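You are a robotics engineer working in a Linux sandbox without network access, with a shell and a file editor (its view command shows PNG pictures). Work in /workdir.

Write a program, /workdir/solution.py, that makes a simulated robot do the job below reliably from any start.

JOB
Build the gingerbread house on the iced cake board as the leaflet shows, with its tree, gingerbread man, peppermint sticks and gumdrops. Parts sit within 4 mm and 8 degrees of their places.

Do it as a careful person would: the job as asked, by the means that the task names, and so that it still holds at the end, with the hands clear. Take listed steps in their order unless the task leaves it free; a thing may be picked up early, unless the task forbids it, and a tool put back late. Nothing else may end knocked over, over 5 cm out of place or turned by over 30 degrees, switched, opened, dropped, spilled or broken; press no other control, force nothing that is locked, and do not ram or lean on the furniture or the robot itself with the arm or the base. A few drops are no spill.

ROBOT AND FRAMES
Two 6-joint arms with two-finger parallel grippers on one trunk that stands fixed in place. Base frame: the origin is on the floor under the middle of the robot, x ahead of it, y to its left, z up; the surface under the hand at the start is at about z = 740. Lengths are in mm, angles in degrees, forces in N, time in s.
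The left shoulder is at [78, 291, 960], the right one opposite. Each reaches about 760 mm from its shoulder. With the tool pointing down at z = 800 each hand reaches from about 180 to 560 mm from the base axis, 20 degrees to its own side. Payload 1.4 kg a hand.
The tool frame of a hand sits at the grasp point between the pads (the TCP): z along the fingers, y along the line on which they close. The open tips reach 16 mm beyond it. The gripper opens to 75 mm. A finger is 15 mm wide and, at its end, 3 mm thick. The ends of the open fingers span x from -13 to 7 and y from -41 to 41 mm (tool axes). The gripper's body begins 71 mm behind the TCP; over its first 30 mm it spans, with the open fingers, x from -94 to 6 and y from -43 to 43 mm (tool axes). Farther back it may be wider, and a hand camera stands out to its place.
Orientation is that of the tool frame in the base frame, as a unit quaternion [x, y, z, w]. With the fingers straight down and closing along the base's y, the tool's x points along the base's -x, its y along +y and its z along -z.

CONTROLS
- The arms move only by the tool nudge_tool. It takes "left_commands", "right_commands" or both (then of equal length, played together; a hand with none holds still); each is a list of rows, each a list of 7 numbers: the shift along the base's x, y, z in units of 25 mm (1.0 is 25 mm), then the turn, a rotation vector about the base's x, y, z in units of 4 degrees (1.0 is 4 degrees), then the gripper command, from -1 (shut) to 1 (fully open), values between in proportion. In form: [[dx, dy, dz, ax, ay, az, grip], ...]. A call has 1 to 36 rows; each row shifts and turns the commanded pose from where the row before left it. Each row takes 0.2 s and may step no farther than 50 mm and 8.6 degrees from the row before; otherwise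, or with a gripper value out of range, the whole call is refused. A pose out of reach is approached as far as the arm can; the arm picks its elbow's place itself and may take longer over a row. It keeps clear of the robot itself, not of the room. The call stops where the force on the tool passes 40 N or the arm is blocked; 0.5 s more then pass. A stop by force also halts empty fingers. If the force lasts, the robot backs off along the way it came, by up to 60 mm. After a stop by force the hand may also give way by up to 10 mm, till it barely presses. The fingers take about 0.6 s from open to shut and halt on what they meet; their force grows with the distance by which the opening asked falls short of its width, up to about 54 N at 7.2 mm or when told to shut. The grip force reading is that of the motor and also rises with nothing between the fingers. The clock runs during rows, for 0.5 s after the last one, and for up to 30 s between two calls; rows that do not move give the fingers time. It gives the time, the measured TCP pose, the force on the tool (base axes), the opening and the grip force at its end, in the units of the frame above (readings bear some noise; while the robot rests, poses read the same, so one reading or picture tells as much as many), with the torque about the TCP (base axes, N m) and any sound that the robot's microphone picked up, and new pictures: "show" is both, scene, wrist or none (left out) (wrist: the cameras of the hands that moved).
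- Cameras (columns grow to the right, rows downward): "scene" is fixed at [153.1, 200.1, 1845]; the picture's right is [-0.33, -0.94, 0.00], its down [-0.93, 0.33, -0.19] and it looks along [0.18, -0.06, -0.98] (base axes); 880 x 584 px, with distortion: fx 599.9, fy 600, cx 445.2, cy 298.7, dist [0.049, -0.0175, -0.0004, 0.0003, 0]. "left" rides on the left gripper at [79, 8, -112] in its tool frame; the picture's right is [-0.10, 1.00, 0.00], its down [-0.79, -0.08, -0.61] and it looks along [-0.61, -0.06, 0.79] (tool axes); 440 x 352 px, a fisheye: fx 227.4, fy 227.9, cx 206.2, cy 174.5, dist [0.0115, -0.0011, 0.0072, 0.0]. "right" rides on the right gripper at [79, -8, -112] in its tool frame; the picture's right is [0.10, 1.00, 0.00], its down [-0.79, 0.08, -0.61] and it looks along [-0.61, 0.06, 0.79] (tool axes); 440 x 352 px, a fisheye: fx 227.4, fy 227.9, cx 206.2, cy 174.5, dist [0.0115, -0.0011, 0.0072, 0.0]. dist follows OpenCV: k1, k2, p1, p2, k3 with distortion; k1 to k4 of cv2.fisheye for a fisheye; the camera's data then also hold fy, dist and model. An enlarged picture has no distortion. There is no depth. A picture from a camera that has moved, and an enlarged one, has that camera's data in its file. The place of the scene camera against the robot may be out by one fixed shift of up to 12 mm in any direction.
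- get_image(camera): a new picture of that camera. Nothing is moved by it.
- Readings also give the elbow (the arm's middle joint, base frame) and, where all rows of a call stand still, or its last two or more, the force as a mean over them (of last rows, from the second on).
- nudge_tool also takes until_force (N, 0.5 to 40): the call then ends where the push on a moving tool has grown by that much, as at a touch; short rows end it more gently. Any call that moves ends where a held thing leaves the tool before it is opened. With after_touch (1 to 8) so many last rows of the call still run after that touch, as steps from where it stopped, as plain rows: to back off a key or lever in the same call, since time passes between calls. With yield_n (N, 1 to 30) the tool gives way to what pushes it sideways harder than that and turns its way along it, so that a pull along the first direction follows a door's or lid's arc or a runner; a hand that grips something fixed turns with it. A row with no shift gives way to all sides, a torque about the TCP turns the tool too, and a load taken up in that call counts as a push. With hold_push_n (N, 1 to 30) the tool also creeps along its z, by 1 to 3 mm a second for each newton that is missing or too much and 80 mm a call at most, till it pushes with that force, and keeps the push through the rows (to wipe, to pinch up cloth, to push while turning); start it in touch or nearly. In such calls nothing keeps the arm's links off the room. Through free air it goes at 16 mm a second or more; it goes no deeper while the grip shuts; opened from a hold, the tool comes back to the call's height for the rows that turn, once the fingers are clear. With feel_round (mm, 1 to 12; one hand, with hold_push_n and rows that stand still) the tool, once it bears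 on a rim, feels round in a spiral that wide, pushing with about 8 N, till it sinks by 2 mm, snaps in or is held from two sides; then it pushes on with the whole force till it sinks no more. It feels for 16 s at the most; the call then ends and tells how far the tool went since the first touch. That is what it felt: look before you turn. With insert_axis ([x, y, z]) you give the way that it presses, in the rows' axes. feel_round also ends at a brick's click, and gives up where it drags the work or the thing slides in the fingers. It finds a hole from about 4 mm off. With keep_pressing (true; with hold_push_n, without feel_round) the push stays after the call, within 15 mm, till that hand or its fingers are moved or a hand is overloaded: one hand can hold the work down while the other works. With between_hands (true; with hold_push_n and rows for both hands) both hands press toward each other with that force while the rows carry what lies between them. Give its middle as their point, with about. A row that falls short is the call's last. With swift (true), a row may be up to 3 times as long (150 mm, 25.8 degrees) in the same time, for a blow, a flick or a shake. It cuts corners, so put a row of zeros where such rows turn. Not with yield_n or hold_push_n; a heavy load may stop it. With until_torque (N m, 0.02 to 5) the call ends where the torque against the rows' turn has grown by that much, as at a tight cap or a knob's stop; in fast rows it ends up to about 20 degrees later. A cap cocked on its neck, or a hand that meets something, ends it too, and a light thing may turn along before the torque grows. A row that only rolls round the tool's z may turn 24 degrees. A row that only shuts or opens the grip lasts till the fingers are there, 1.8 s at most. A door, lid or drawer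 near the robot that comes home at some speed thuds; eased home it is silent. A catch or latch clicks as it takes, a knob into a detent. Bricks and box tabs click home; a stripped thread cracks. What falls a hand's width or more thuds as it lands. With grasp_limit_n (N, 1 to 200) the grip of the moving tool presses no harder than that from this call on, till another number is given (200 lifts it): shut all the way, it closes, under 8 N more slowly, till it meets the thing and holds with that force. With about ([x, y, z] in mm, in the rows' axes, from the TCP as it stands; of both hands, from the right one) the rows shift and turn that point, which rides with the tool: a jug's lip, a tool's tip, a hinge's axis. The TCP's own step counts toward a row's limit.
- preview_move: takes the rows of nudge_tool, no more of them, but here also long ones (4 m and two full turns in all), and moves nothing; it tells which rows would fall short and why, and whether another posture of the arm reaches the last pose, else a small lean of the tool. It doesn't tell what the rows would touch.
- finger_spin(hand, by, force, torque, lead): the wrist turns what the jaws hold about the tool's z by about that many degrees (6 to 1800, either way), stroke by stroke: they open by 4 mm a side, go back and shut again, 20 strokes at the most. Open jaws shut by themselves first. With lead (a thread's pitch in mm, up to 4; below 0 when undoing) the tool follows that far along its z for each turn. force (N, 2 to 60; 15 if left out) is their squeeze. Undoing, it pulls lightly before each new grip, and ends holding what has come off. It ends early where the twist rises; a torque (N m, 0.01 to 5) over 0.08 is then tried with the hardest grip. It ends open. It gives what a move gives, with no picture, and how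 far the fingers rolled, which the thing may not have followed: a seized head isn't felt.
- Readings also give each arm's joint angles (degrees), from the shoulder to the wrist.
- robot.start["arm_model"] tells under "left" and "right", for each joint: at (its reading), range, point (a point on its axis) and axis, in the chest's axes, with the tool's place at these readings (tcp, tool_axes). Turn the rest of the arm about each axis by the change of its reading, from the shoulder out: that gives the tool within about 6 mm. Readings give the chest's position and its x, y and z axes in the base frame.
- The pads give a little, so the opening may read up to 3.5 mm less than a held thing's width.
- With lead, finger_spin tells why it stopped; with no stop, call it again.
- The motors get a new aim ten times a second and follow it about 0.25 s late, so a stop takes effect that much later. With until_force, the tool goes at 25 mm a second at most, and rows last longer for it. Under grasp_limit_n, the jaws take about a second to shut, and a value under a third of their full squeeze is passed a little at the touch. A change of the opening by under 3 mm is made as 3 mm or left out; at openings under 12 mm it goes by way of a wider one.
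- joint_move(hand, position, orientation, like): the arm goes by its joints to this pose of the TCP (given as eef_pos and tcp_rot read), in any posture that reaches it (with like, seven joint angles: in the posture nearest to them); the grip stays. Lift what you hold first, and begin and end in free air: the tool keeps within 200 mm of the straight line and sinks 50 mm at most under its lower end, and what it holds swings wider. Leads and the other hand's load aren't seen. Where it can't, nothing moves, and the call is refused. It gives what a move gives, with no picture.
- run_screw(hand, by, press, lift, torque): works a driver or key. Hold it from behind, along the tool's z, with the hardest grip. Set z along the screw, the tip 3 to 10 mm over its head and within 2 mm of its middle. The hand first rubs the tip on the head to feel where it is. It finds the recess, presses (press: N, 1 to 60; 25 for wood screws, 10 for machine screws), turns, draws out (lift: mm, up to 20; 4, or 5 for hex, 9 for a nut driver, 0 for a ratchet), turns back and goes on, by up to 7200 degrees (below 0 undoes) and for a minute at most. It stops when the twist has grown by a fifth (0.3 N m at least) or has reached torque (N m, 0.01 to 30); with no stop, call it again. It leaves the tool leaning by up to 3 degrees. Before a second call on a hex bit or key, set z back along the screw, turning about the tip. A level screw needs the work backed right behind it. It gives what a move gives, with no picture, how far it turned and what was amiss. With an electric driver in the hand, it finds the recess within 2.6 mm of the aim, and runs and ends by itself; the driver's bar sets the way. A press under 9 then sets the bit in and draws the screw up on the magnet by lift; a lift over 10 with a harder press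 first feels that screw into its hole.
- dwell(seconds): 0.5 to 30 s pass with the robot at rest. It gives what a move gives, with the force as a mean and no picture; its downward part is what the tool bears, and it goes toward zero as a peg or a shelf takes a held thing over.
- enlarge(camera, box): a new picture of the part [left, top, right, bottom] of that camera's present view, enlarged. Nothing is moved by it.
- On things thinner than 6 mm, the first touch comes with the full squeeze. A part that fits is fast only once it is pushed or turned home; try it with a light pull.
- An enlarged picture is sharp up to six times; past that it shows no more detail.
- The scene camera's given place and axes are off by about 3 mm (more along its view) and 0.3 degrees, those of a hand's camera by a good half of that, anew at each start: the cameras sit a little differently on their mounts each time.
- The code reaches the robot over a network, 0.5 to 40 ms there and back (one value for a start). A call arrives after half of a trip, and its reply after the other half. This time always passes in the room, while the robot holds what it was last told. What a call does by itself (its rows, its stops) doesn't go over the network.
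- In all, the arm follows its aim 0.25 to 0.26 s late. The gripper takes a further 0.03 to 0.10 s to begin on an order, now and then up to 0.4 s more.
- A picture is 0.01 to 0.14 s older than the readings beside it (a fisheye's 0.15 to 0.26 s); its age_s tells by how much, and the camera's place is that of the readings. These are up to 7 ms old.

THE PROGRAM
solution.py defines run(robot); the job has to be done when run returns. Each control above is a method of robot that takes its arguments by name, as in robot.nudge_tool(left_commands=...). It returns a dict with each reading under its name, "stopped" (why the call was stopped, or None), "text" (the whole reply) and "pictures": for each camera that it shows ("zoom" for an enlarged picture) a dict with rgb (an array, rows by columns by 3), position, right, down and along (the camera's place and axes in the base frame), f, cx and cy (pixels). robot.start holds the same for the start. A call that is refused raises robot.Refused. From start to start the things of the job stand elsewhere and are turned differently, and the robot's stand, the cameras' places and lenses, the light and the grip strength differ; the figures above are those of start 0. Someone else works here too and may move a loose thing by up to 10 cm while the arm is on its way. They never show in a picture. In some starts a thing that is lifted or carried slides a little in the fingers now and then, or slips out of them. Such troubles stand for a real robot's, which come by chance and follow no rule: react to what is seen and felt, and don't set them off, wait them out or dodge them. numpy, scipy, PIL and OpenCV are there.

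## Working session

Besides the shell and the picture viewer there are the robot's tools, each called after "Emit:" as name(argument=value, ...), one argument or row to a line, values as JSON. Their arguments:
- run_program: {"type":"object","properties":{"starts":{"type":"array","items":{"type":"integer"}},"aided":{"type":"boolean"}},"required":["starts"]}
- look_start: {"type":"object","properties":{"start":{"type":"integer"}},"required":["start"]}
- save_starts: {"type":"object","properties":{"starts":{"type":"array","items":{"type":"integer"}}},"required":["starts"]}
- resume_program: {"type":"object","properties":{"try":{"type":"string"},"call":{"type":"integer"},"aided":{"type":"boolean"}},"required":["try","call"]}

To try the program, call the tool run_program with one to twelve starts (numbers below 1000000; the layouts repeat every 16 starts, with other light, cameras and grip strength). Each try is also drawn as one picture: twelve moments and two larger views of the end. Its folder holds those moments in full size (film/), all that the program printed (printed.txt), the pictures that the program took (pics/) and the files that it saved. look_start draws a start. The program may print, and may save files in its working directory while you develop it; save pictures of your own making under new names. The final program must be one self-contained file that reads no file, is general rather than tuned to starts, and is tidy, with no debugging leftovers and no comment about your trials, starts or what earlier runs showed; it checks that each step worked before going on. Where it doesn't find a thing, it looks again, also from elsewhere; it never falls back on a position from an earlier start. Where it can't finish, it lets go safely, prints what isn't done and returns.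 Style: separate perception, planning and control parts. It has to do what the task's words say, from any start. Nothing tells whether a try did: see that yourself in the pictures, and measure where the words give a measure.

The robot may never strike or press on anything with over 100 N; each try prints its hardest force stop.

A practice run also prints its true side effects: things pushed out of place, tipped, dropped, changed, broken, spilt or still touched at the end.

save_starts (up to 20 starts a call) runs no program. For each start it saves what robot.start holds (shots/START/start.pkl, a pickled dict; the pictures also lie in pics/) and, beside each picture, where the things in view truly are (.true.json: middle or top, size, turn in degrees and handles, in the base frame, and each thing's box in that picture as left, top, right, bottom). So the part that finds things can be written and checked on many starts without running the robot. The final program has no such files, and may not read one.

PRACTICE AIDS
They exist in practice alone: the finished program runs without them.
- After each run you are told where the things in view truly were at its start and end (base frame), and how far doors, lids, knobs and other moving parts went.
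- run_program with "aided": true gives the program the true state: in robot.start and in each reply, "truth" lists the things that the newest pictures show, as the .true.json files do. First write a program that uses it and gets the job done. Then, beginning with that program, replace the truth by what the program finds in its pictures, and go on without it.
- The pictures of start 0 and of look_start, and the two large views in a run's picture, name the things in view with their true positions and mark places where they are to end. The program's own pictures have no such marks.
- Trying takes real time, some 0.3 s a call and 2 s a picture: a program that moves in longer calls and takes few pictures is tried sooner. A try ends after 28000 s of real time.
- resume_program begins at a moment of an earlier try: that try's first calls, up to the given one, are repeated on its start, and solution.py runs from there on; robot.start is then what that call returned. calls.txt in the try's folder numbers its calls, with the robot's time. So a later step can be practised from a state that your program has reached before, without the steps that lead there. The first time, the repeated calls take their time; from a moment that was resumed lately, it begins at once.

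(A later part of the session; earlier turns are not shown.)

```bash
cd /workdir; ls; ls dev dev/src; wc -l dev/src/*
```

```text
dev
pics
runs
shots
solution.py
start0
dev:
base0.py
boardP.pkl
board_fit.py
build.py
calib.pkl
calib2.pkl
calib_fit.py
dbg.py
ed.py
fake.py
fingerP.pkl
finger_fit.py
partsP.pkl
parts_param.py
plan_test.py
py
recorder.py
replay.py
rerun.py
shape.py
sheet.py
src
survey_test.py
tools.py
truth.py
z13.pkl
z5.pkl
z6.pkl

dev/src:
a_geometry.py
b_kit.py
c_hand.py
d_vision.py
e_search.py
f_kinematics.py
g_arm.py
h_scene.py
i_space.py
j_plan.py
k_moves.py
l_handle.py
  188 dev/src/a_geometry.py
  130 dev/src/b_kit.py
   32 dev/src/c_hand.py
  235 dev/src/d_vision.py
  115 dev/src/e_search.py
   86 dev/src/f_kinematics.py
  161 dev/src/g_arm.py
  157 dev/src/h_scene.py
  162 dev/src/i_space.py
  119 dev/src/j_plan.py
  161 dev/src/k_moves.py
  249 dev/src/l_handle.py
 1795 total
```

```bash
cd /workdir/dev/src; cat a_geometry.py b_kit.py c_hand.py
```

```text
from contextlib import contextmanager
from copy import copy
from functools import lru_cache
from itertools import product

import cv2
import numpy as np
from scipy.optimize import least_squares
from scipy.spatial import ConvexHull, cKDTree
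from scipy.spatial.transform import Rotation

# ======================================================================================
# Geometry: poses (4 x 4, mm) and meshes
# ======================================================================================

X, Y, Z = np.eye(3)


def unit(v):
    v = np.asarray(v, float)
    return v / np.maximum(np.linalg.norm(v, axis=-1, keepdims=True), 1e-12)


def rot_exp(w):
    return cv2.Rodrigues(np.asarray(w, float))[0]


def rot_log(R):
    return Rotation.from_matrix(R[:3, :3]).as_rotvec()


def pose(R=np.eye(3), p=(0, 0, 0)):
    T = np.eye(4)
    T[:3, :3], T[:3, 3] = R, p
    return T


def shift(x=0.0, y=0.0, z=0.0):
    return pose(p=(x, y, z))


def turn(axis, degrees):
    return pose(rot_exp(axis * np.radians(degrees)))


def inverse(T):
    return pose(T[:3, :3].T, -T[:3, :3].T @ T[:3, 3])


def apply(T, points):
    return np.asarray(points, float) @ T[:3, :3].T + T[:3, 3]


def twist_pose(v):
    return pose(rot_exp(v[3:]), v[:3])


def pose_twist(T):
    return np.r_[T[:3, 3], rot_log(T)]


def blend(A, B, share):
    return A @ twist_pose(share * pose_twist(inverse(A) @ B))


def gap_between(A, B):
    """Distance (mm) and angle (degrees) between two poses."""
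    return np.linalg.norm(A[:3, 3] - B[:3, 3]), np.degrees(np.linalg.norm(rot_log(inverse(A) @ B)))


def yaw_of(T):
    return np.degrees(np.arctan2(T[1, 0], T[0, 0]))


def triangulate(outline):
    """Ear clipping of a counter-clockwise outline; gives triples of indices."""
    def left_of(a, b, c):
        return (b[0] - a[0]) * (c[1] - a[1]) - (b[1] - a[1]) * (c[0] - a[0])

    rest, triples = list(range(len(outline))), []
    while len(rest) > 3:
        for k in range(len(rest)):
            ear = rest[k - 2], rest[k - 1], rest[k]
            a, b, c = (outline[i] for i in ear)
            inside = (min(left_of(a, b, outline[i]), left_of(b, c, outline[i]), left_of(c, a, outline[i])) > -1e-9
                      for i in rest if i not in ear)
            if left_of(a, b, c) > 1e-9 and not any(inside):
                break
        triples.append(ear)
        rest.remove(ear[1])
    return triples + [tuple(rest)]


class Mesh:
    """Closed surfaces as outward triangles with a material each, and their convex edges."""

    def __init__(self, triangles, material, edges=None):
        self.triangles = np.asarray(triangles, float)
        self.material = np.broadcast_to(material, len(self.triangles))
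        a, b, c = self.triangles.transpose(1, 0, 2)
        self.normals = unit(np.cross(b - a, c - a))
        self.ends, self.sides, self.edge_material = edges or self._convex_edges()

    def _convex_edges(self):
        normals = self.normals
        keys = [[tuple(p) for p in triangle] for triangle in np.round(self.triangles, 3) + 0.0]
        owner = {(k[j - 1], k[j]): i for i, k in enumerate(keys) for j in range(3)}
        found = [((a, b), (normals[i], normals[owner[b, a]]), self.material[i]) for (a, b), i in owner.items()
                 if a < b and (b, a) in owner and np.cross(normals[i], normals[owner[b, a]]) @ unit(np.subtract(b, a)) > 0.01]
        return tuple(np.array(column) for column in zip(*found))

    def moved(self, T):
        return Mesh(apply(T, self.triangles), self.material,
                    (apply(T, self.ends), self.sides @ T[:3, :3].T, self.edge_material))

    def __add__(self, other):
        def both(name):
            return np.concatenate([getattr(self, name), getattr(other, name)])
        return Mesh(both("triangles"), both("material"), (both("ends"), both("sides"), both("edge_material")))


@lru_cache(maxsize=None)
def surface(mesh, spacing):
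    """Points about so far apart on a mesh's faces, with the normal and the material at each."""
    points, faces = [], []
    for i, (a, b, c) in enumerate(mesh.triangles):
        n = int(max(np.linalg.norm(e) for e in (b - a, c - b, a - c)) / (0.7 * spacing)) + 1
        u, v = np.nonzero(np.add.outer(np.arange(n + 1), np.arange(n + 1)) <= n)
        points.append(a + np.outer(u, b - a) / n + np.outer(v, c - a) / n)
        faces.append(np.full(len(u), i))
    points, faces = np.concatenate(points), np.concatenate(faces)
    _, kept = np.unique(np.c_[np.round(points / spacing), np.round(mesh.normals[faces])], axis=0, return_index=True)
    return points[kept], mesh.normals[faces[kept]], mesh.material[faces[kept]]


def joined(meshes):
    return sum(meshes[1:], meshes[0])


def prism(outline, low, high, material):
    """An outline in x and y, drawn out along z."""
    outline = np.asarray(outline, float)
    if cv2.contourArea(outline.astype(np.float32), oriented=True) < 0:
        outline = outline[::-1]
    under, over = (np.c_[outline, np.full(len(outline), z)] for z in (low, high))
    triangles = []
    for a, b, c in triangulate(outline):
        triangles += [over[[a, b, c]], under[[c, b, a]]]
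    for i in range(len(outline)):
        triangles += [[under[i - 1], under[i], over[i]], [under[i - 1], over[i], over[i - 1]]]
    return Mesh(triangles, material)


def plate(outline, thickness, material):
    """An outline in x and z, drawn out evenly along y."""
    return prism(outline, -thickness / 2, thickness / 2, material).moved(turn(X, 90))


def block(low, high, material):
    corners = [(low[0], low[1]), (high[0], low[1]), (high[0], high[1]), (low[0], high[1])]
    return prism(corners, low[2], high[2], material)


def loft(levels, material):
    """A solid through rectangles (z, x0, x1, y0, y1), from the lowest up."""
    rings = [np.array([(x0, y0, z), (x1, y0, z), (x1, y1, z), (x0, y1, z)], float) for z, x0, x1, y0, y1 in levels]
    quads = [rings[0][::-1], rings[-1]] + [np.array([a[i - 1], a[i], b[i], b[i - 1]])
                                           for a, b in zip(rings, rings[1:]) for i in range(4)]
    return Mesh([quad[half] for quad in quads for half in ([0, 1, 2], [0, 2, 3])], material)


def lathe(profile, material, sides=16):
    """A closed counter-clockwise profile of (radius, z), turned about z."""
    angles = np.arange(sides) * 2 * np.pi / sides
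    rings = [np.c_[r * np.cos(angles), r * np.sin(angles), np.full(sides, z)] for r, z in profile]
    triangles = np.array([t for k in range(len(rings)) for i in range(sides) for t in (
        [rings[k - 1][i - 1], rings[k - 1][i], rings[k][i]], [rings[k - 1][i - 1], rings[k][i], rings[k][i - 1]])])
    area = np.linalg.norm(np.cross(triangles[:, 1] - triangles[:, 0], triangles[:, 2] - triangles[:, 0]), axis=1)
    return Mesh(triangles[area > 1e-6], material)


def mirrored(half):
    """A whole outline from its half with x >= 0."""
    return list(half) + [(-x, z) for x, z in half[::-1] if x > 1e-6]


def arc(x, z, radius, first, last, count):
    return [(x + radius * np.cos(a), z + radius * np.sin(a)) for a in np.radians(np.linspace(first, last, count))]
from a_geometry import *

# ======================================================================================
# The kit: colours, shapes, and the places that the leaflet gives the parts
# ======================================================================================

TABLE, ICING, BLUE, BROWN, TEAL, RED, GREEN, YELLOW, ORANGE, WOOD, CANDY, SNOW, HAND, UNSURE = range(14)
# Colours as ln(red / green) and ln(green / blue), less those of the table; only the hand counts as dark.
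CHROMA = np.array([(0, 0, 0), (-0.03, -0.08, 0), (-0.24, -0.27, 0), (0.40, 0.29, 0), (-0.38, -0.22, 0),
                   (0.93, -0.06, 0), (-0.66, 0.5, 0), (0.13, 0.88, 0), (0.66, 0.76, 0), (0.12, 0.12, 0),
                   (0.25, -0.13, 0), (-0.03, -0.08, 0), (-0.07, -0.16, -1.1), (0, 0, 0)])
TRACKED = ~np.isin(np.arange(14), (TABLE, UNSURE))
DARK_LEVEL = 5.0
LEAST_STEP, LEAST_COARSE_STEP = 0.15, 0.07
EDGE_NOISE, FINEST_DETAIL = 2.0, 0.3
FISHEYE_RADIUS = 235

TABLE_Z = 740.0
BOARD_THICKNESS = 10.0
COOKIE = 6.0

# Places on the board, from the middle of its top; the house's front faces -y.
HOUSE = np.array([-28.65, 22.35])
WALL_SPACING, GABLE_SPACING = 86.7, 96.4
DOOR_PLACE, MAN_PLACE, TREE_PLACE = (-49.85, -49.15), (-101.15, -74.35), (90.15, 42.55)
SOCKETS = (-56.85, -89.45), (1.55, -89.45)
RINGS = {RED: (47.95, -74.35), GREEN: (81.15, -74.35), YELLOW: (114.35, -74.35)}
BEAD_HEIGHT = 8.5
GABLE_PEAK, GABLE_EAVES = np.array([0.0, 107.0]), np.array([57.0, 62.8])
RACK_SLOTS, RACK_FLOOR = (-78, -26, 26, 78), 8.0


def bead(x, y, length, yaw):
    section = mirrored([(3.5, 0), (3.5, 3.5), (2.05, 6.75), (0, BEAD_HEIGHT)])
    return plate(section, length, BLUE).moved(shift(x, y) @ turn(Z, yaw + 90))


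def board_pieces():
    """The icing on the board, piece by piece, and last the board itself."""
    pair, beads = (-7, 7), []
    for x in HOUSE[0] + np.array([-0.5, 0.5]) * WALL_SPACING:
        beads += [(x + s, HOUSE[1], 80, 90) for s in pair] + [(x, HOUSE[1] + s, 9.9, 0) for s in (-66.5, 66.5)]
    x, y = DOOR_PLACE
    beads += [(x + s, y, 25.8, 90) for s in pair] + [(x, y - 19.1, 9.9, 0)]
    x, y = MAN_PLACE
    beads += [(x, y + s, 28, 0) for s in pair] + [(x + s, y, 9.9, 90) for s in (-21.1, 21.1)]
    x, y = TREE_PLACE
    beads += [(x + a, y + s, 17, 0) for a in (-16.7, 16.7) for s in pair] + [(x + s, y, 9.9, 90) for s in (-31.2, 31.2)]
    socket = lathe([(12, 0), (10.1, 12.2), (7.4, 12.2), (5.5, 10), (5.5, 0)], BLUE)
    pieces = [bead(*b) for b in beads] + [socket.moved(shift(*place)) for place in SOCKETS]
    pieces += [lathe([(15.6, 0), (15, 3.5), (12.6, 3.5), (11.6, 0)], colour, 20).moved(shift(*place))
               for colour, place in RINGS.items()]
    corners = [p for (sx, sy), a in zip(((1, 1), (-1, 1), (-1, -1), (1, -1)), (0, 90, 180, 270))
               for p in arc(121 * sx, 91 * sy, 14, a, a + 90, 4)]
    return pieces + [prism(corners, -BOARD_THICKNESS, 0, ICING)]


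def gable_half():
    down = unit(GABLE_EAVES - GABLE_PEAK)
    up = np.array([-down[1], down[0]])
    tab = [GABLE_PEAK + s * down + h * up for s, h in ((50.1, 0), (50.1, 6), (48.3, 10), (36.8, 10), (35, 6), (35, 0))]
    slot = [(37.8, 0), (39, 4), (39, 33.5), (47.6, 33.5), (47.6, 4), (48.8, 0)]
    return slot + [(57, 0), *map(tuple, [GABLE_EAVES, *tab, GABLE_PEAK])]


def dome(colour):
    return lathe([(0, 0), (10, 0), (9.3, 9.9), (7.5, 15.1), (4.8, 17.4), (0, 19)], colour)


def rack(half_width):
    rails = [block((3.6 - half_width, y + s - 3.5, RACK_FLOOR), (half_width - 3.6, y + s + 3.5, 17), TEAL)
             for y in RACK_SLOTS for s in (-7.4, 7.4)]
    return joined([block((-half_width, -95.9, 0), (half_width, 95.9, RACK_FLOOR), TEAL), *rails])


def make_shapes():
    """Every shape stands on its own z = 0; flat cookies lie in their x and z."""
    tree = [(26.6, 0), (26.6, 10.5), (30.7, 10.5), (16.6, 36.7), (23.6, 36.7), (12.6, 60.7), (17.6, 60.7), (9.3, 82)]
    halves = {
        "wall": [(62, 0), (62, 62), (53.5, 62), (52.4, 59.5), (52.4, 30.5), (44, 30.5), (44, 59.5), (42.9, 62)],
        "window gable": gable_half(),
        "doorway gable": arc(0, 35.8, 15.7, 75, 0, 6) + [(15.7, 0)] + gable_half(),
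        "door": [(14.9, 0)] + arc(0, 35.1, 14.9, 0, 90, 5),
        "man": [(0, 16), (1.2, 0), (17.3, 0), (10, 24.4), (10, 27.8)] + arc(17.3, 33.2, 5.4, -90, 90, 5)
        + arc(0, 49.5, 10.1, -50, 90, 6),
        "lower tree half": tree + [(5.5, 82), (4.2, 79.1), (4.2, 40.7)],
        "upper tree half": [(4.2, 42.4), (4.2, 2.9), (5.5, 0)] + tree}
    shapes = {name: plate(mirrored(half), COOKIE, BROWN) for name, half in halves.items()}
    slots = [(x, 48.2 * end + y) for end in (1, -1) for x, y in ((0, 4.3), (9.2, 4.3), (9.2, -4.3), (0, -4.3))]
    half_roof = prism([(0, -66), (41, -66), (41, 66), (0, 66), *slots], 0, COOKIE, BROWN)
    shapes["roof"] = half_roof + half_roof.moved(turn(Z, 180)) + dome(ORANGE).moved(shift(z=COOKIE))
    shapes["chimney"] = plate(mirrored([(0, 11.8), (15.7, 0), (15.7, 43)]), 26.4, BROWN) \
        + block((-18, -15, 43), (18, 15, 47), SNOW)
    shapes["stick"] = lathe([(0, 0), (5, 0), (5, 62), (0, 62)], CANDY, 12)
    shapes["stick holder"] = block((-40, -20, 0), (40, 20, 16), WOOD)
    shapes.update({"red gumdrop": dome(RED), "green gumdrop": dome(GREEN), "yellow gumdrop": dome(YELLOW),
                   "wide rack": rack(69.8), "narrow rack": rack(35.7), "board": joined(board_pieces())})
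    return shapes


SHAPES = make_shapes()
COOKIES = ("wall", "window gable", "doorway gable", "door", "man", "lower tree half", "upper tree half")
ROUND = ("stick", "red gumdrop", "green gumdrop", "yellow gumdrop")


class Step:
    """One part to set: its equivalent poses on the board, and how far over them it may first meet something."""

    def __init__(self, name, place, entry, bases=()):
        self.name, self.entry, self.bases = name, entry, bases
        self.places = [place @ turn(Z, yaw) for yaw in range(0, 360, 20 if name in ROUND else 180)]


def leaflet():
    """The steps in their order; those of one group may be done in any order."""
    house, slope = shift(*HOUSE), np.degrees(np.arctan2(*((GABLE_EAVES - GABLE_PEAK) * (1, -1))[::-1]))
    ridge = house @ shift(z=GABLE_PEAK[1])
    return [[Step("wall", house @ shift(x=s * WALL_SPACING / 2) @ turn(Z, 90), BEAD_HEIGHT) for s in (-1, 1)],
            [Step("door", shift(*DOOR_PLACE) @ turn(Z, 90), BEAD_HEIGHT)],
            [Step("window gable", house @ shift(y=GABLE_SPACING / 2), 62)],
            [Step("doorway gable", house @ shift(y=-GABLE_SPACING / 2), 62)],
            [Step("roof", ridge @ turn(Z, yaw) @ turn(Y, slope) @ shift(x=42.55), 10, ("window gable", "doorway gable"))
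             for yaw in (0, 180)],
            [Step("lower tree half", shift(*TREE_PLACE), BEAD_HEIGHT)],
            [Step("chimney", ridge @ shift(z=COOKIE / np.cos(np.radians(slope)) - 11.8), 9)],
            [Step("man", shift(*MAN_PLACE), BEAD_HEIGHT)],
            [Step("upper tree half", shift(*TREE_PLACE) @ turn(Z, 90), 82, ("lower tree half",))],
            *([Step(name + " gumdrop", shift(*RINGS[colour]), 3.5)]
              for name, colour in (("yellow", YELLOW), ("green", GREEN), ("red", RED))),
            [Step("stick", shift(*place), 12.2) for place in SOCKETS]]
from b_kit import *

# ======================================================================================
# The hand's shape, in the tool frame
# ======================================================================================

# A finger, level by level: z, its least x, its thickness. Its front is flat.
FINGER_LEVELS = [(-62, -92, 24.4), (-53, -92, 23.9), (-35, -39, 16.7), (-23, -31, 11.4), (-11, -23.4, 6.9),
                 (1, -15.5, 4.9), (11.3, -6.3, 3.0), (13.3, -4.3, 2.5)]
FINGER_FRONT, FINGER_REACH, WIDEST = 6.2, 16.0, 75.0
FINGERS = {side: loft([(z, x, FINGER_FRONT, min(0, side * t), max(0, side * t)) for z, x, t in FINGER_LEVELS], HAND)
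           for side in (1, -1)}
PALM = block((-97, -43, -96), (6, 43, -62), UNSURE) + block((-73, -29, -200), (-15, 29, -96), UNSURE)


def ball_row(first, last, radius):
    count = int(np.linalg.norm(np.subtract(last, first)) / (1.1 * radius)) + 2
    return np.c_[np.linspace(first, last, count), np.full(count, radius)]


# Balls (x, y, z, radius) that fill the hand; those of a finger are counted from its pad.
FINGER_BALLS = np.vstack([ball_row((back + r, r, z), (7 - r, r, z), r) for z, back, r in (
    (14, -6, 2), (11, -8.5, 2), (7.5, -11.5, 2.2), (4, -14.5, 2.5), (0, -17.5, 2.8), (-5, -21, 3.2), (-11, -25, 3.8),
    (-18, -30, 5), (-27, -37, 7), (-39, -58, 9.5), (-54, -96, 13))])
PALM_BALLS = np.vstack([*(ball_row((-80, y, -79), (-11, y, -79), 19) for y in (-26, 0, 26)),
                        ball_row((-46, 0, -115), (-44, 0, -175), 34), (-84, 0, -97, 19),
                        ball_row((-15, 0, -125), (66, 0, -125), 13), (83, 0, -122, 24)])


def hand_balls(gap):
    pad = FINGER_BALLS + (0, gap / 2, 0, 0)
    return np.vstack([pad, pad * (1, -1, 1, 1), PALM_BALLS])
```

```bash
cd /workdir/dev/src; cat d_vision.py e_search.py
```

```text
from c_hand import *

# ======================================================================================
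# Perception: pictures, and fitting the outlines of known shapes to them
# ======================================================================================

# How far (pixels) edges are sought in the successive rounds of a fit.
NARROW, WIDE = (8, 5, 3), (24, 16, 10, 6, 3)


class Body:
    """A frame whose pose is estimated, relative to its parent; it may carry a mesh."""

    def __init__(self, name, local, mesh=None, parent=None):
        self.name, self.local, self.mesh, self.parent = name, local, mesh, parent

    @property
    def world(self):
        return self.parent.world @ self.local if self.parent else self.local

    @property
    def position(self):
        return self.world[:3, 3]

    def chain(self):
        return [self] + (self.parent.chain() if self.parent else [])

    def attach(self, parent):
        self.local = inverse(parent.world) @ self.world if parent else self.world
        self.parent = parent


class View:
    """One picture, as chroma, with its lens and the Body of the camera that took it."""

    def __init__(self, picture, camera):
        self.camera = camera
        self.rgb = np.asarray(picture["rgb"])
        self.size = np.array(self.rgb.shape[1::-1])
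        self.f = np.array([picture["f"], picture.get("fy", picture["f"])])
        self.centre = np.array([picture["cx"], picture["cy"]])
        self.model, self.dist = picture.get("model"), picture.get("dist")
        logs = np.log(cv2.GaussianBlur(self.rgb.astype(np.float32), (0, 0), 0.8) + DARK_LEVEL)
        self.chroma = np.dstack([logs[..., 0] - logs[..., 1], logs[..., 1] - logs[..., 2], logs.mean(axis=2)])

    def fixed(self, frame=None):
        """The same picture with its camera fixed where it is now: in the world, or against a Body."""
        view = copy(self)
        view.camera = Body("camera", self.camera.world)
        view.camera.attach(frame)
        return view

    def pixels(self, points):
        """Where points in the camera's frame show; nan for those behind it."""
        xy = points[..., :2] / np.where(points[..., 2:] > 1e-3, points[..., 2:], np.nan)
        r = np.maximum(np.linalg.norm(xy, axis=-1, keepdims=True), 1e-9)
        if self.model == "fisheye":
            angle = np.arctan(r)
            xy = xy / r * angle * np.polyval([*self.dist[::-1], 1], angle ** 2)
        return xy * self.f + self.centre

    def holds(self, pixels, border=2):
        inside = np.all((pixels > border) & (pixels < self.size - 1 - border), axis=-1)
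        if self.model == "fisheye":
            inside &= np.linalg.norm(pixels - self.centre, axis=-1) < FISHEYE_RADIUS
        return inside

    def sample(self, pixels, image=None):
        grid = np.nan_to_num(pixels, nan=-9.0).astype(np.float32)
        return cv2.remap(self.chroma if image is None else image, grid, None, cv2.INTER_LINEAR,
                         borderMode=cv2.BORDER_REPLICATE)

    def ray(self, pixels):
        """The inverse of pixels, as unit rays."""
        xy = (pixels - self.centre) / self.f
        if self.model != "fisheye":
            return unit(np.concatenate([xy, np.ones_like(xy[..., :1])], axis=-1))
        angle = np.linalg.norm(xy, axis=-1, keepdims=True)
        angle /= np.polyval([*self.dist[::-1], 1], angle ** 2)
        return np.concatenate([unit(xy) * np.sin(angle), np.cos(angle)], axis=-1)


class Sight:
    """Casts rays from a camera at a set of bodies."""

    def __init__(self, camera, bodies):
        to_camera = inverse(camera.world)
        t = np.concatenate([apply(to_camera @ b.world, b.mesh.triangles) for b in bodies])
        material = np.concatenate([b.mesh.material for b in bodies])
        owner = np.concatenate([np.full(len(b.mesh.material), i) for i, b in enumerate(bodies)])
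        normal = np.cross(t[:, 1] - t[:, 0], t[:, 2] - t[:, 0])
        level = np.sum(normal * t[:, 0], axis=1)
        front = (level < -1e-6) & (t[:, :, 2].max(axis=1) > 0)
        t, self.normal, self.level = t[front], normal[front], level[front]
        self.material, self.owner = material[front], owner[front]
        self.walls = [np.cross(t[:, k], t[:, k - 1]).astype(np.float32) for k in range(3)]

    def cast(self, rays):
        """Distance, material and body index of what each unit ray meets first."""
        narrow = rays.astype(np.float32)
        hit = narrow @ self.walls[0].T >= 0
        for wall in self.walls[1:]:
            hit &= narrow @ wall.T >= 0
        ray, face = np.nonzero(hit)
        depth = self.level[face] / np.sum(self.normal[face] * rays[ray], axis=1)
        order = np.argsort(-depth)
        distance, material, owner = np.full(len(rays), 1e5), np.full(len(rays), TABLE), np.full(len(rays), -1)
        ray, face = ray[order], face[order]
        distance[ray], material[ray], owner[ray] = depth[order], self.material[face], self.owner[face]
        return distance, material, owner


class Outline:
    """Points on the visible outline of one body in one view, and the edges found for them."""

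    def __init__(self, view, body, sight, coarse):
        self.view, self.body, mesh = view, body, body.mesh
        T = inverse(view.camera.world) @ body.world
        eye = inverse(T)[:3, 3]
        self.f = min(view.f[0], np.linalg.norm(eye - mesh.ends[:, 0].mean(axis=0)) / FINEST_DETAIL)
        facing = np.sum(mesh.sides * (eye - mesh.ends[:, :1]), axis=2) > 0
        edges = np.nonzero(facing[:, 0] != facing[:, 1])[0]
        a, b = apply(T, mesh.ends[edges, 0]), apply(T, mesh.ends[edges, 1])
        length = np.linalg.norm(unit(a) - unit(b), axis=1) * self.f / (7 if coarse else 5)
        marks = np.arange(0.5, length.sum())
        k = np.searchsorted(np.cumsum(length), marks)
        part = ((np.cumsum(length)[k] - marks) / length[k])[:, None]
        points = a[k] * part + b[k] * (1 - part)
        inside = view.holds(view.pixels(points), 4)
        points, k = points[inside], k[inside]
        out = unit(np.cross(points, (b - a)[k]))
        out *= np.sign(np.sum(out * (mesh.sides[edges[k]].sum(axis=1) @ T[:3, :3].T), axis=1))[:, None]
        rays, reach, pixel = unit(points), np.linalg.norm(points, axis=1), 1 / self.f
        free = sight.cast(unit(rays + 0.3 * pixel * out))[0] > reach - 1.5
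        _, within, _ = sight.cast(unit(rays - 2 * pixel * out))
        _, beyond, _ = sight.cast(unit(rays + 3 * pixel * out))
        step = CHROMA[within] - CHROMA[beyond]
        keep = free & (within == mesh.edge_material[edges[k]]) & TRACKED[within] & (beyond != UNSURE)
        keep &= (np.linalg.norm(step, axis=1) > (LEAST_COARSE_STEP if coarse else LEAST_STEP)) & (coarse | (within != ICING))
        self.points, self.step = apply(inverse(T), points[keep]), step[keep]
        self.rays, self.out = rays[keep], out[keep]
        self.planes, self.weight = self.out, np.zeros(len(self.out))

    def search(self, reach):
        """Looks across each point, up to reach pixels, for the expected step in colour."""
        if not len(self.points):
            return
        pixel, width = 1 / self.f, 3
        offsets = np.arange(-reach - width, reach + width + 1.0)
        rays = self.rays[:, None] + offsets[None, :, None] * pixel * self.out[:, None]
        along = np.cross(self.rays, self.out)[:, None] * pixel
        colour = sum(self.view.sample(self.view.pixels(rays + s * along)) for s in (-1.5, 0, 1.5)) / 3
        profile = np.einsum("ntc,nc->nt", colour, self.step / np.sum(self.step ** 2, axis=1, keepdims=True))
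        kernel = np.r_[0.7, 1, 0.8, 0, -0.8, -1, -0.7][None] / 2.5
        drop = cv2.filter2D(profile, -1, kernel)[:, width:-width]
        offsets = offsets[width:-width]
        peak = (drop[:, 1:-1] >= drop[:, :-2]) & (drop[:, 1:-1] > drop[:, 2:])
        merit = peak * np.minimum(drop[:, 1:-1], 0.6) * np.exp(-0.5 * (offsets[1:-1] / reach) ** 2)
        n, best = np.arange(len(drop)), merit.argmax(axis=1) + 1
        before, at, after = drop[n, best - 1], drop[n, best], drop[n, best + 1]
        found = offsets[best] + np.clip((before - after) / (2 * (before - 2 * at + after) - 1e-9), -0.5, 0.5)
        self.planes = self.out - (found * pixel)[:, None] * self.rays
        self.weight = np.clip((at - 0.15) / 0.25, 0, 1) * (merit[n, best - 1] > 0)

    def misses(self):
        """How far (pixels) each point lies outside the edge found for it."""
        points = apply(inverse(self.view.camera.world) @ self.body.world, self.points)
        return np.sum(self.planes * unit(points), axis=1) * self.f

    def slopes(self, frame):
        """Change of the misses with a small motion of the body in the given frame's axes."""
        camera = self.view.camera.world
        points = apply(self.body.world, self.points)
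        scale = self.f / np.linalg.norm(points - camera[:3, 3], axis=1)
        normals = self.planes @ camera[:3, :3].T @ frame[:3, :3]
        return np.c_[normals, np.cross(apply(inverse(frame), points), normals)] * scale[:, None]


class Fit:
    """Adjusts the poses of the free bodies till the outlines of the watched ones match the views.

    free maps a Body to the spread (mm and degrees, in its own axes) of its present pose.
    """

    def __init__(self, views, watched, others, free, reaches):
        self.free = list(free)
        self.start = [b.local.copy() for b in self.free]
        spread = np.concatenate([np.r_[s[:3], np.radians(s[3:])] for s in map(np.array, free.values())])
        self.prior = np.diag(1 / np.maximum(spread, 1e-6) ** 2)
        bodies = [b for b in dict.fromkeys([*watched, *others]) if b.mesh]
        for reach in reaches:
            sights = {camera: Sight(camera, bodies) for camera in {v.camera for v in views}}
            self.outlines = [Outline(v, b, sights[v.camera], reach > 6) for v in views for b in watched]
            self.outlines = [o for o in self.outlines if len(o.points)]
            for outline in self.outlines:
                outline.search(reach)
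            for scale in np.maximum(np.array([0.6, 0.35, 0.2, 0.15]) * reach, 0.8):
                self._step(scale)

    def _step(self, scale):
        offset = np.concatenate([pose_twist(inverse(T) @ b.local) for T, b in zip(self.start, self.free)])
        information, pull = self.prior.copy(), self.prior @ offset
        for outline in self.outlines:
            miss = outline.misses()
            weight = outline.weight / (1 + (miss / scale) ** 2) ** 2 / EDGE_NOISE ** 2
            slopes = np.zeros((len(miss), len(offset)))
            for i, body in enumerate(self.free):
                sign = (body in outline.body.chain()) - (body in outline.view.camera.chain())
                if sign:
                    slopes[:, 6 * i:6 * i + 6] = sign * outline.slopes(body.world)
            information += slopes.T @ (slopes * weight[:, None])
            pull += slopes.T @ (weight * miss)
        for body, change in zip(self.free, -np.linalg.solve(information, pull).reshape(-1, 6)):
            body.local = body.local @ twist_pose(change)

    def support(self, bodies, camera=None):
        """How many outline points of the bodies lie on an edge, and their share of all their points."""
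        chosen = [o for o in self.outlines if o.body in bodies and camera in (None, o.view.camera)]
        good = sum(int(np.sum((o.weight > 0.3) & (np.abs(o.misses()) < 1.8))) for o in chosen)
        return good, good / max(sum(len(o.points) for o in chosen), 1)


def best_fit(views, watched, others, free, schedules=(NARROW, WIDE)):
    """Fits with each schedule of reaches from the same start, and keeps the result that the views support best."""
    start, results = [b.local for b in free], []
    for reaches in schedules:
        for body, local in zip(free, start):
            body.local = local
        fit = Fit(views, watched, others, free, reaches)
        good, share = fit.support(watched)
        results.append((good * share, fit, [b.local for b in free]))
    _, fit, poses = max(results, key=lambda result: result[0])
    for body, local in zip(free, poses):
        body.local = local
    return fit
from d_vision import *

# ======================================================================================
# Perception: finding things on the table by their colours
# ======================================================================================

WORK_AREA = np.array([(140, -600), (730, 640)])
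CELL, LAYER = 4.0, 8.0


class Snapshot:
    """A view, fixed in the world, with the colours of the pixels that nothing known covers."""

    def __init__(self, view, tint, known):
        self.view, self.tint, self.free = view.fixed(), tint, np.ones(view.size[::-1], np.float32)
        self.cover(known)

    def cover(self, bodies, border=3):
        view = self.view
        coarse = np.stack(np.meshgrid(*(np.arange(2, n, 4.0) for n in view.size)), axis=-1)
        owner = Sight(view.camera, bodies).cast(view.ray(coarse.reshape(-1, 2)))[2]
        free = cv2.erode(np.float32(owner < 0).reshape(coarse.shape[:2]), np.ones((border, border)))
        self.free *= cv2.resize(free, tuple(map(int, view.size)), interpolation=cv2.INTER_NEAREST)

    def sample(self, points):
        """The colour at each point of the world, and whether it is in sight."""
        pixels = self.view.pixels(apply(inverse(self.view.camera.world), points))
        return self.view.sample(pixels) - self.tint, self.view.holds(pixels) * self.view.sample(pixels, self.free)


def table_tint(snapshots):
    """The commonest colour in the lighter half of what shows where the table is bound to be."""
    points = np.stack(np.meshgrid(np.arange(260, 500, 6.0), np.arange(-480, 560, 6.0), TABLE_Z), axis=-1)[:, :, 0]
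    shown = [colour[seen > 0.5] for colour, seen in (s.sample(points) for s in snapshots) if seen.sum() > 100]
    colours = np.vstack([colour[colour[:, 2] > np.median(colour[:, 2]), :2] for colour in shown])
    tint = np.median(colours, axis=0)
    for reach in (0.1, 0.06, 0.04):
        tint = np.median(colours[np.linalg.norm(colours - tint, axis=1) < reach], axis=0)
    return np.r_[tint, 0].astype(np.float32)


def table_outline(snapshots):
    """The half planes (a, b, c with ax + by + c < 0) round all that shows the table's colour."""
    points = np.stack(np.meshgrid(*(np.arange(a, b, 6.0) for a, b in WORK_AREA.T), TABLE_Z), axis=-1)[:, :, 0]
    votes = sum(seen * np.where(np.linalg.norm(colour[..., :2], axis=-1) < 0.08, 1, -0.7)
                for colour, seen in (s.sample(points) for s in snapshots))
    plain = cv2.morphologyEx(np.uint8(votes > 0.5), cv2.MORPH_OPEN, np.ones((7, 7)))
    return ConvexHull(points[plain > 0][:, :2]).equations


def likeness(colour, material):
    """From 0 to 1: how well colours suit a material."""
    own, colour = CHROMA[material, :2], colour[..., :2]
    along, across = colour @ own / (own @ own), colour @ (own[1], -own[0]) / (own @ own)
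    width = 0.3 * np.clip(along, 0.5, 1.5)
    return np.clip(2 * along - 0.5, 0, 1) * np.clip(2.2 - 0.8 * along, 0, 1) * np.exp(-0.5 * (across / width) ** 2)


@lru_cache(maxsize=None)
def colour_marks(mesh):
    """(material, points) for each colour that a shape shows from above, the chief one first; and points round it."""
    points, normals, materials = surface(mesh, 4.0)
    above = Sight(Body("above", shift(z=2000) @ turn(X, 180)), [Body("shape", np.eye(4), mesh)])
    rays = (points + 0.3 * normals) * (1, -1, -1) + (0, 0, 2000)
    shown = (normals[:, 2] > -0.3) & (above.cast(unit(rays))[0] > np.linalg.norm(rays, axis=1) - 45)
    low, high = points.min(axis=0) - 8, points.max(axis=0) + 8
    corners = np.array([(x, y, low[2] + 8) for x, y in (low[:2], (high[0], low[1]), high[:2], (low[0], high[1]))])
    around = np.linspace(corners, np.roll(corners, 1, axis=0), 10, endpoint=False).reshape(-1, 3)
    shares = np.bincount(materials[shown]) / shown.sum()
    order = np.random.default_rng(0).permutation(len(points))
    return [(m, points[order][(shown & (materials == m))[order]][:56])
            for m in np.argsort(-shares) if shares[m] > 0.04], around


class ColourField:
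    """What a set of snapshots shows over an area of the table, layer by layer."""

    def __init__(self, snapshots, area, margin):
        self.snapshots, self.pad = snapshots, int(margin / CELL)
        self.x, self.y = (np.arange(a - self.pad * CELL, b + self.pad * CELL, CELL) for a, b in np.transpose(area))
        self.layers, self.maps = {}, {}

    def _map(self, material, layer):
        """Summed likeness and the count of views, cell by cell, at one height."""
        if layer not in self.layers:
            points = np.stack(np.broadcast_arrays(self.x[:, None], self.y, TABLE_Z + layer * LAYER), axis=-1)
            self.layers[layer] = [snapshot.sample(points) for snapshot in self.snapshots]
        if (material, layer) not in self.maps:
            sums = sum(np.dstack([likeness(colour, material) * seen, seen]) for colour, seen in self.layers[layer])
            self.maps[material, layer] = cv2.GaussianBlur(np.float32(sums), (0, 0), 0.8)
        return self.maps[material, layer]

    def _share(self, material, points):
        """For a shape's origin at each cell: the mean likeness at its points."""
        rows, columns = len(self.x) - 2 * self.pad, len(self.y) - 2 * self.pad
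        sums = np.zeros((rows, columns, 2), np.float32)
        for i, j, layer in np.round(points / (CELL, CELL, LAYER) + (self.pad, self.pad, 0)).astype(int):
            sums += self._map(material, layer)[i:i + rows, j:j + columns]
        return sums[..., 0] / np.maximum(sums[..., 1], 0.6 * len(points))

    def candidates(self, mesh, height, yaws, count, allowed):
        """The best (score, pose) pairs for a shape that stands upright at that height."""
        marks, around = colour_marks(mesh)
        scores = []
        for yaw in yaws:
            T = shift(z=height - TABLE_Z) @ turn(Z, yaw)
            inside = np.prod([self._share(material, apply(T, points)) + 0.02 for material, points in marks], axis=0)
            scores.append(inside ** (1 / len(marks)) * (1 - self._share(marks[0][0], apply(T, around))))
        scores, found = np.array(scores) * allowed(self.x[self.pad:-self.pad, None], self.y[self.pad:-self.pad]), []
        for _ in range(count):
            k, i, j = np.unravel_index(scores.argmax(), scores.shape)
            found.append((float(scores[k, i, j]), shift(self.x[i + self.pad], self.y[j + self.pad], height) @ turn(Z, yaws[k])))
            alike = np.abs((np.array(yaws) - yaws[k] + 180) % 360 - 180) < 25
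            scores[alike, max(i - 5, 0):i + 6, max(j - 5, 0):j + 6] = 0
        return found
```

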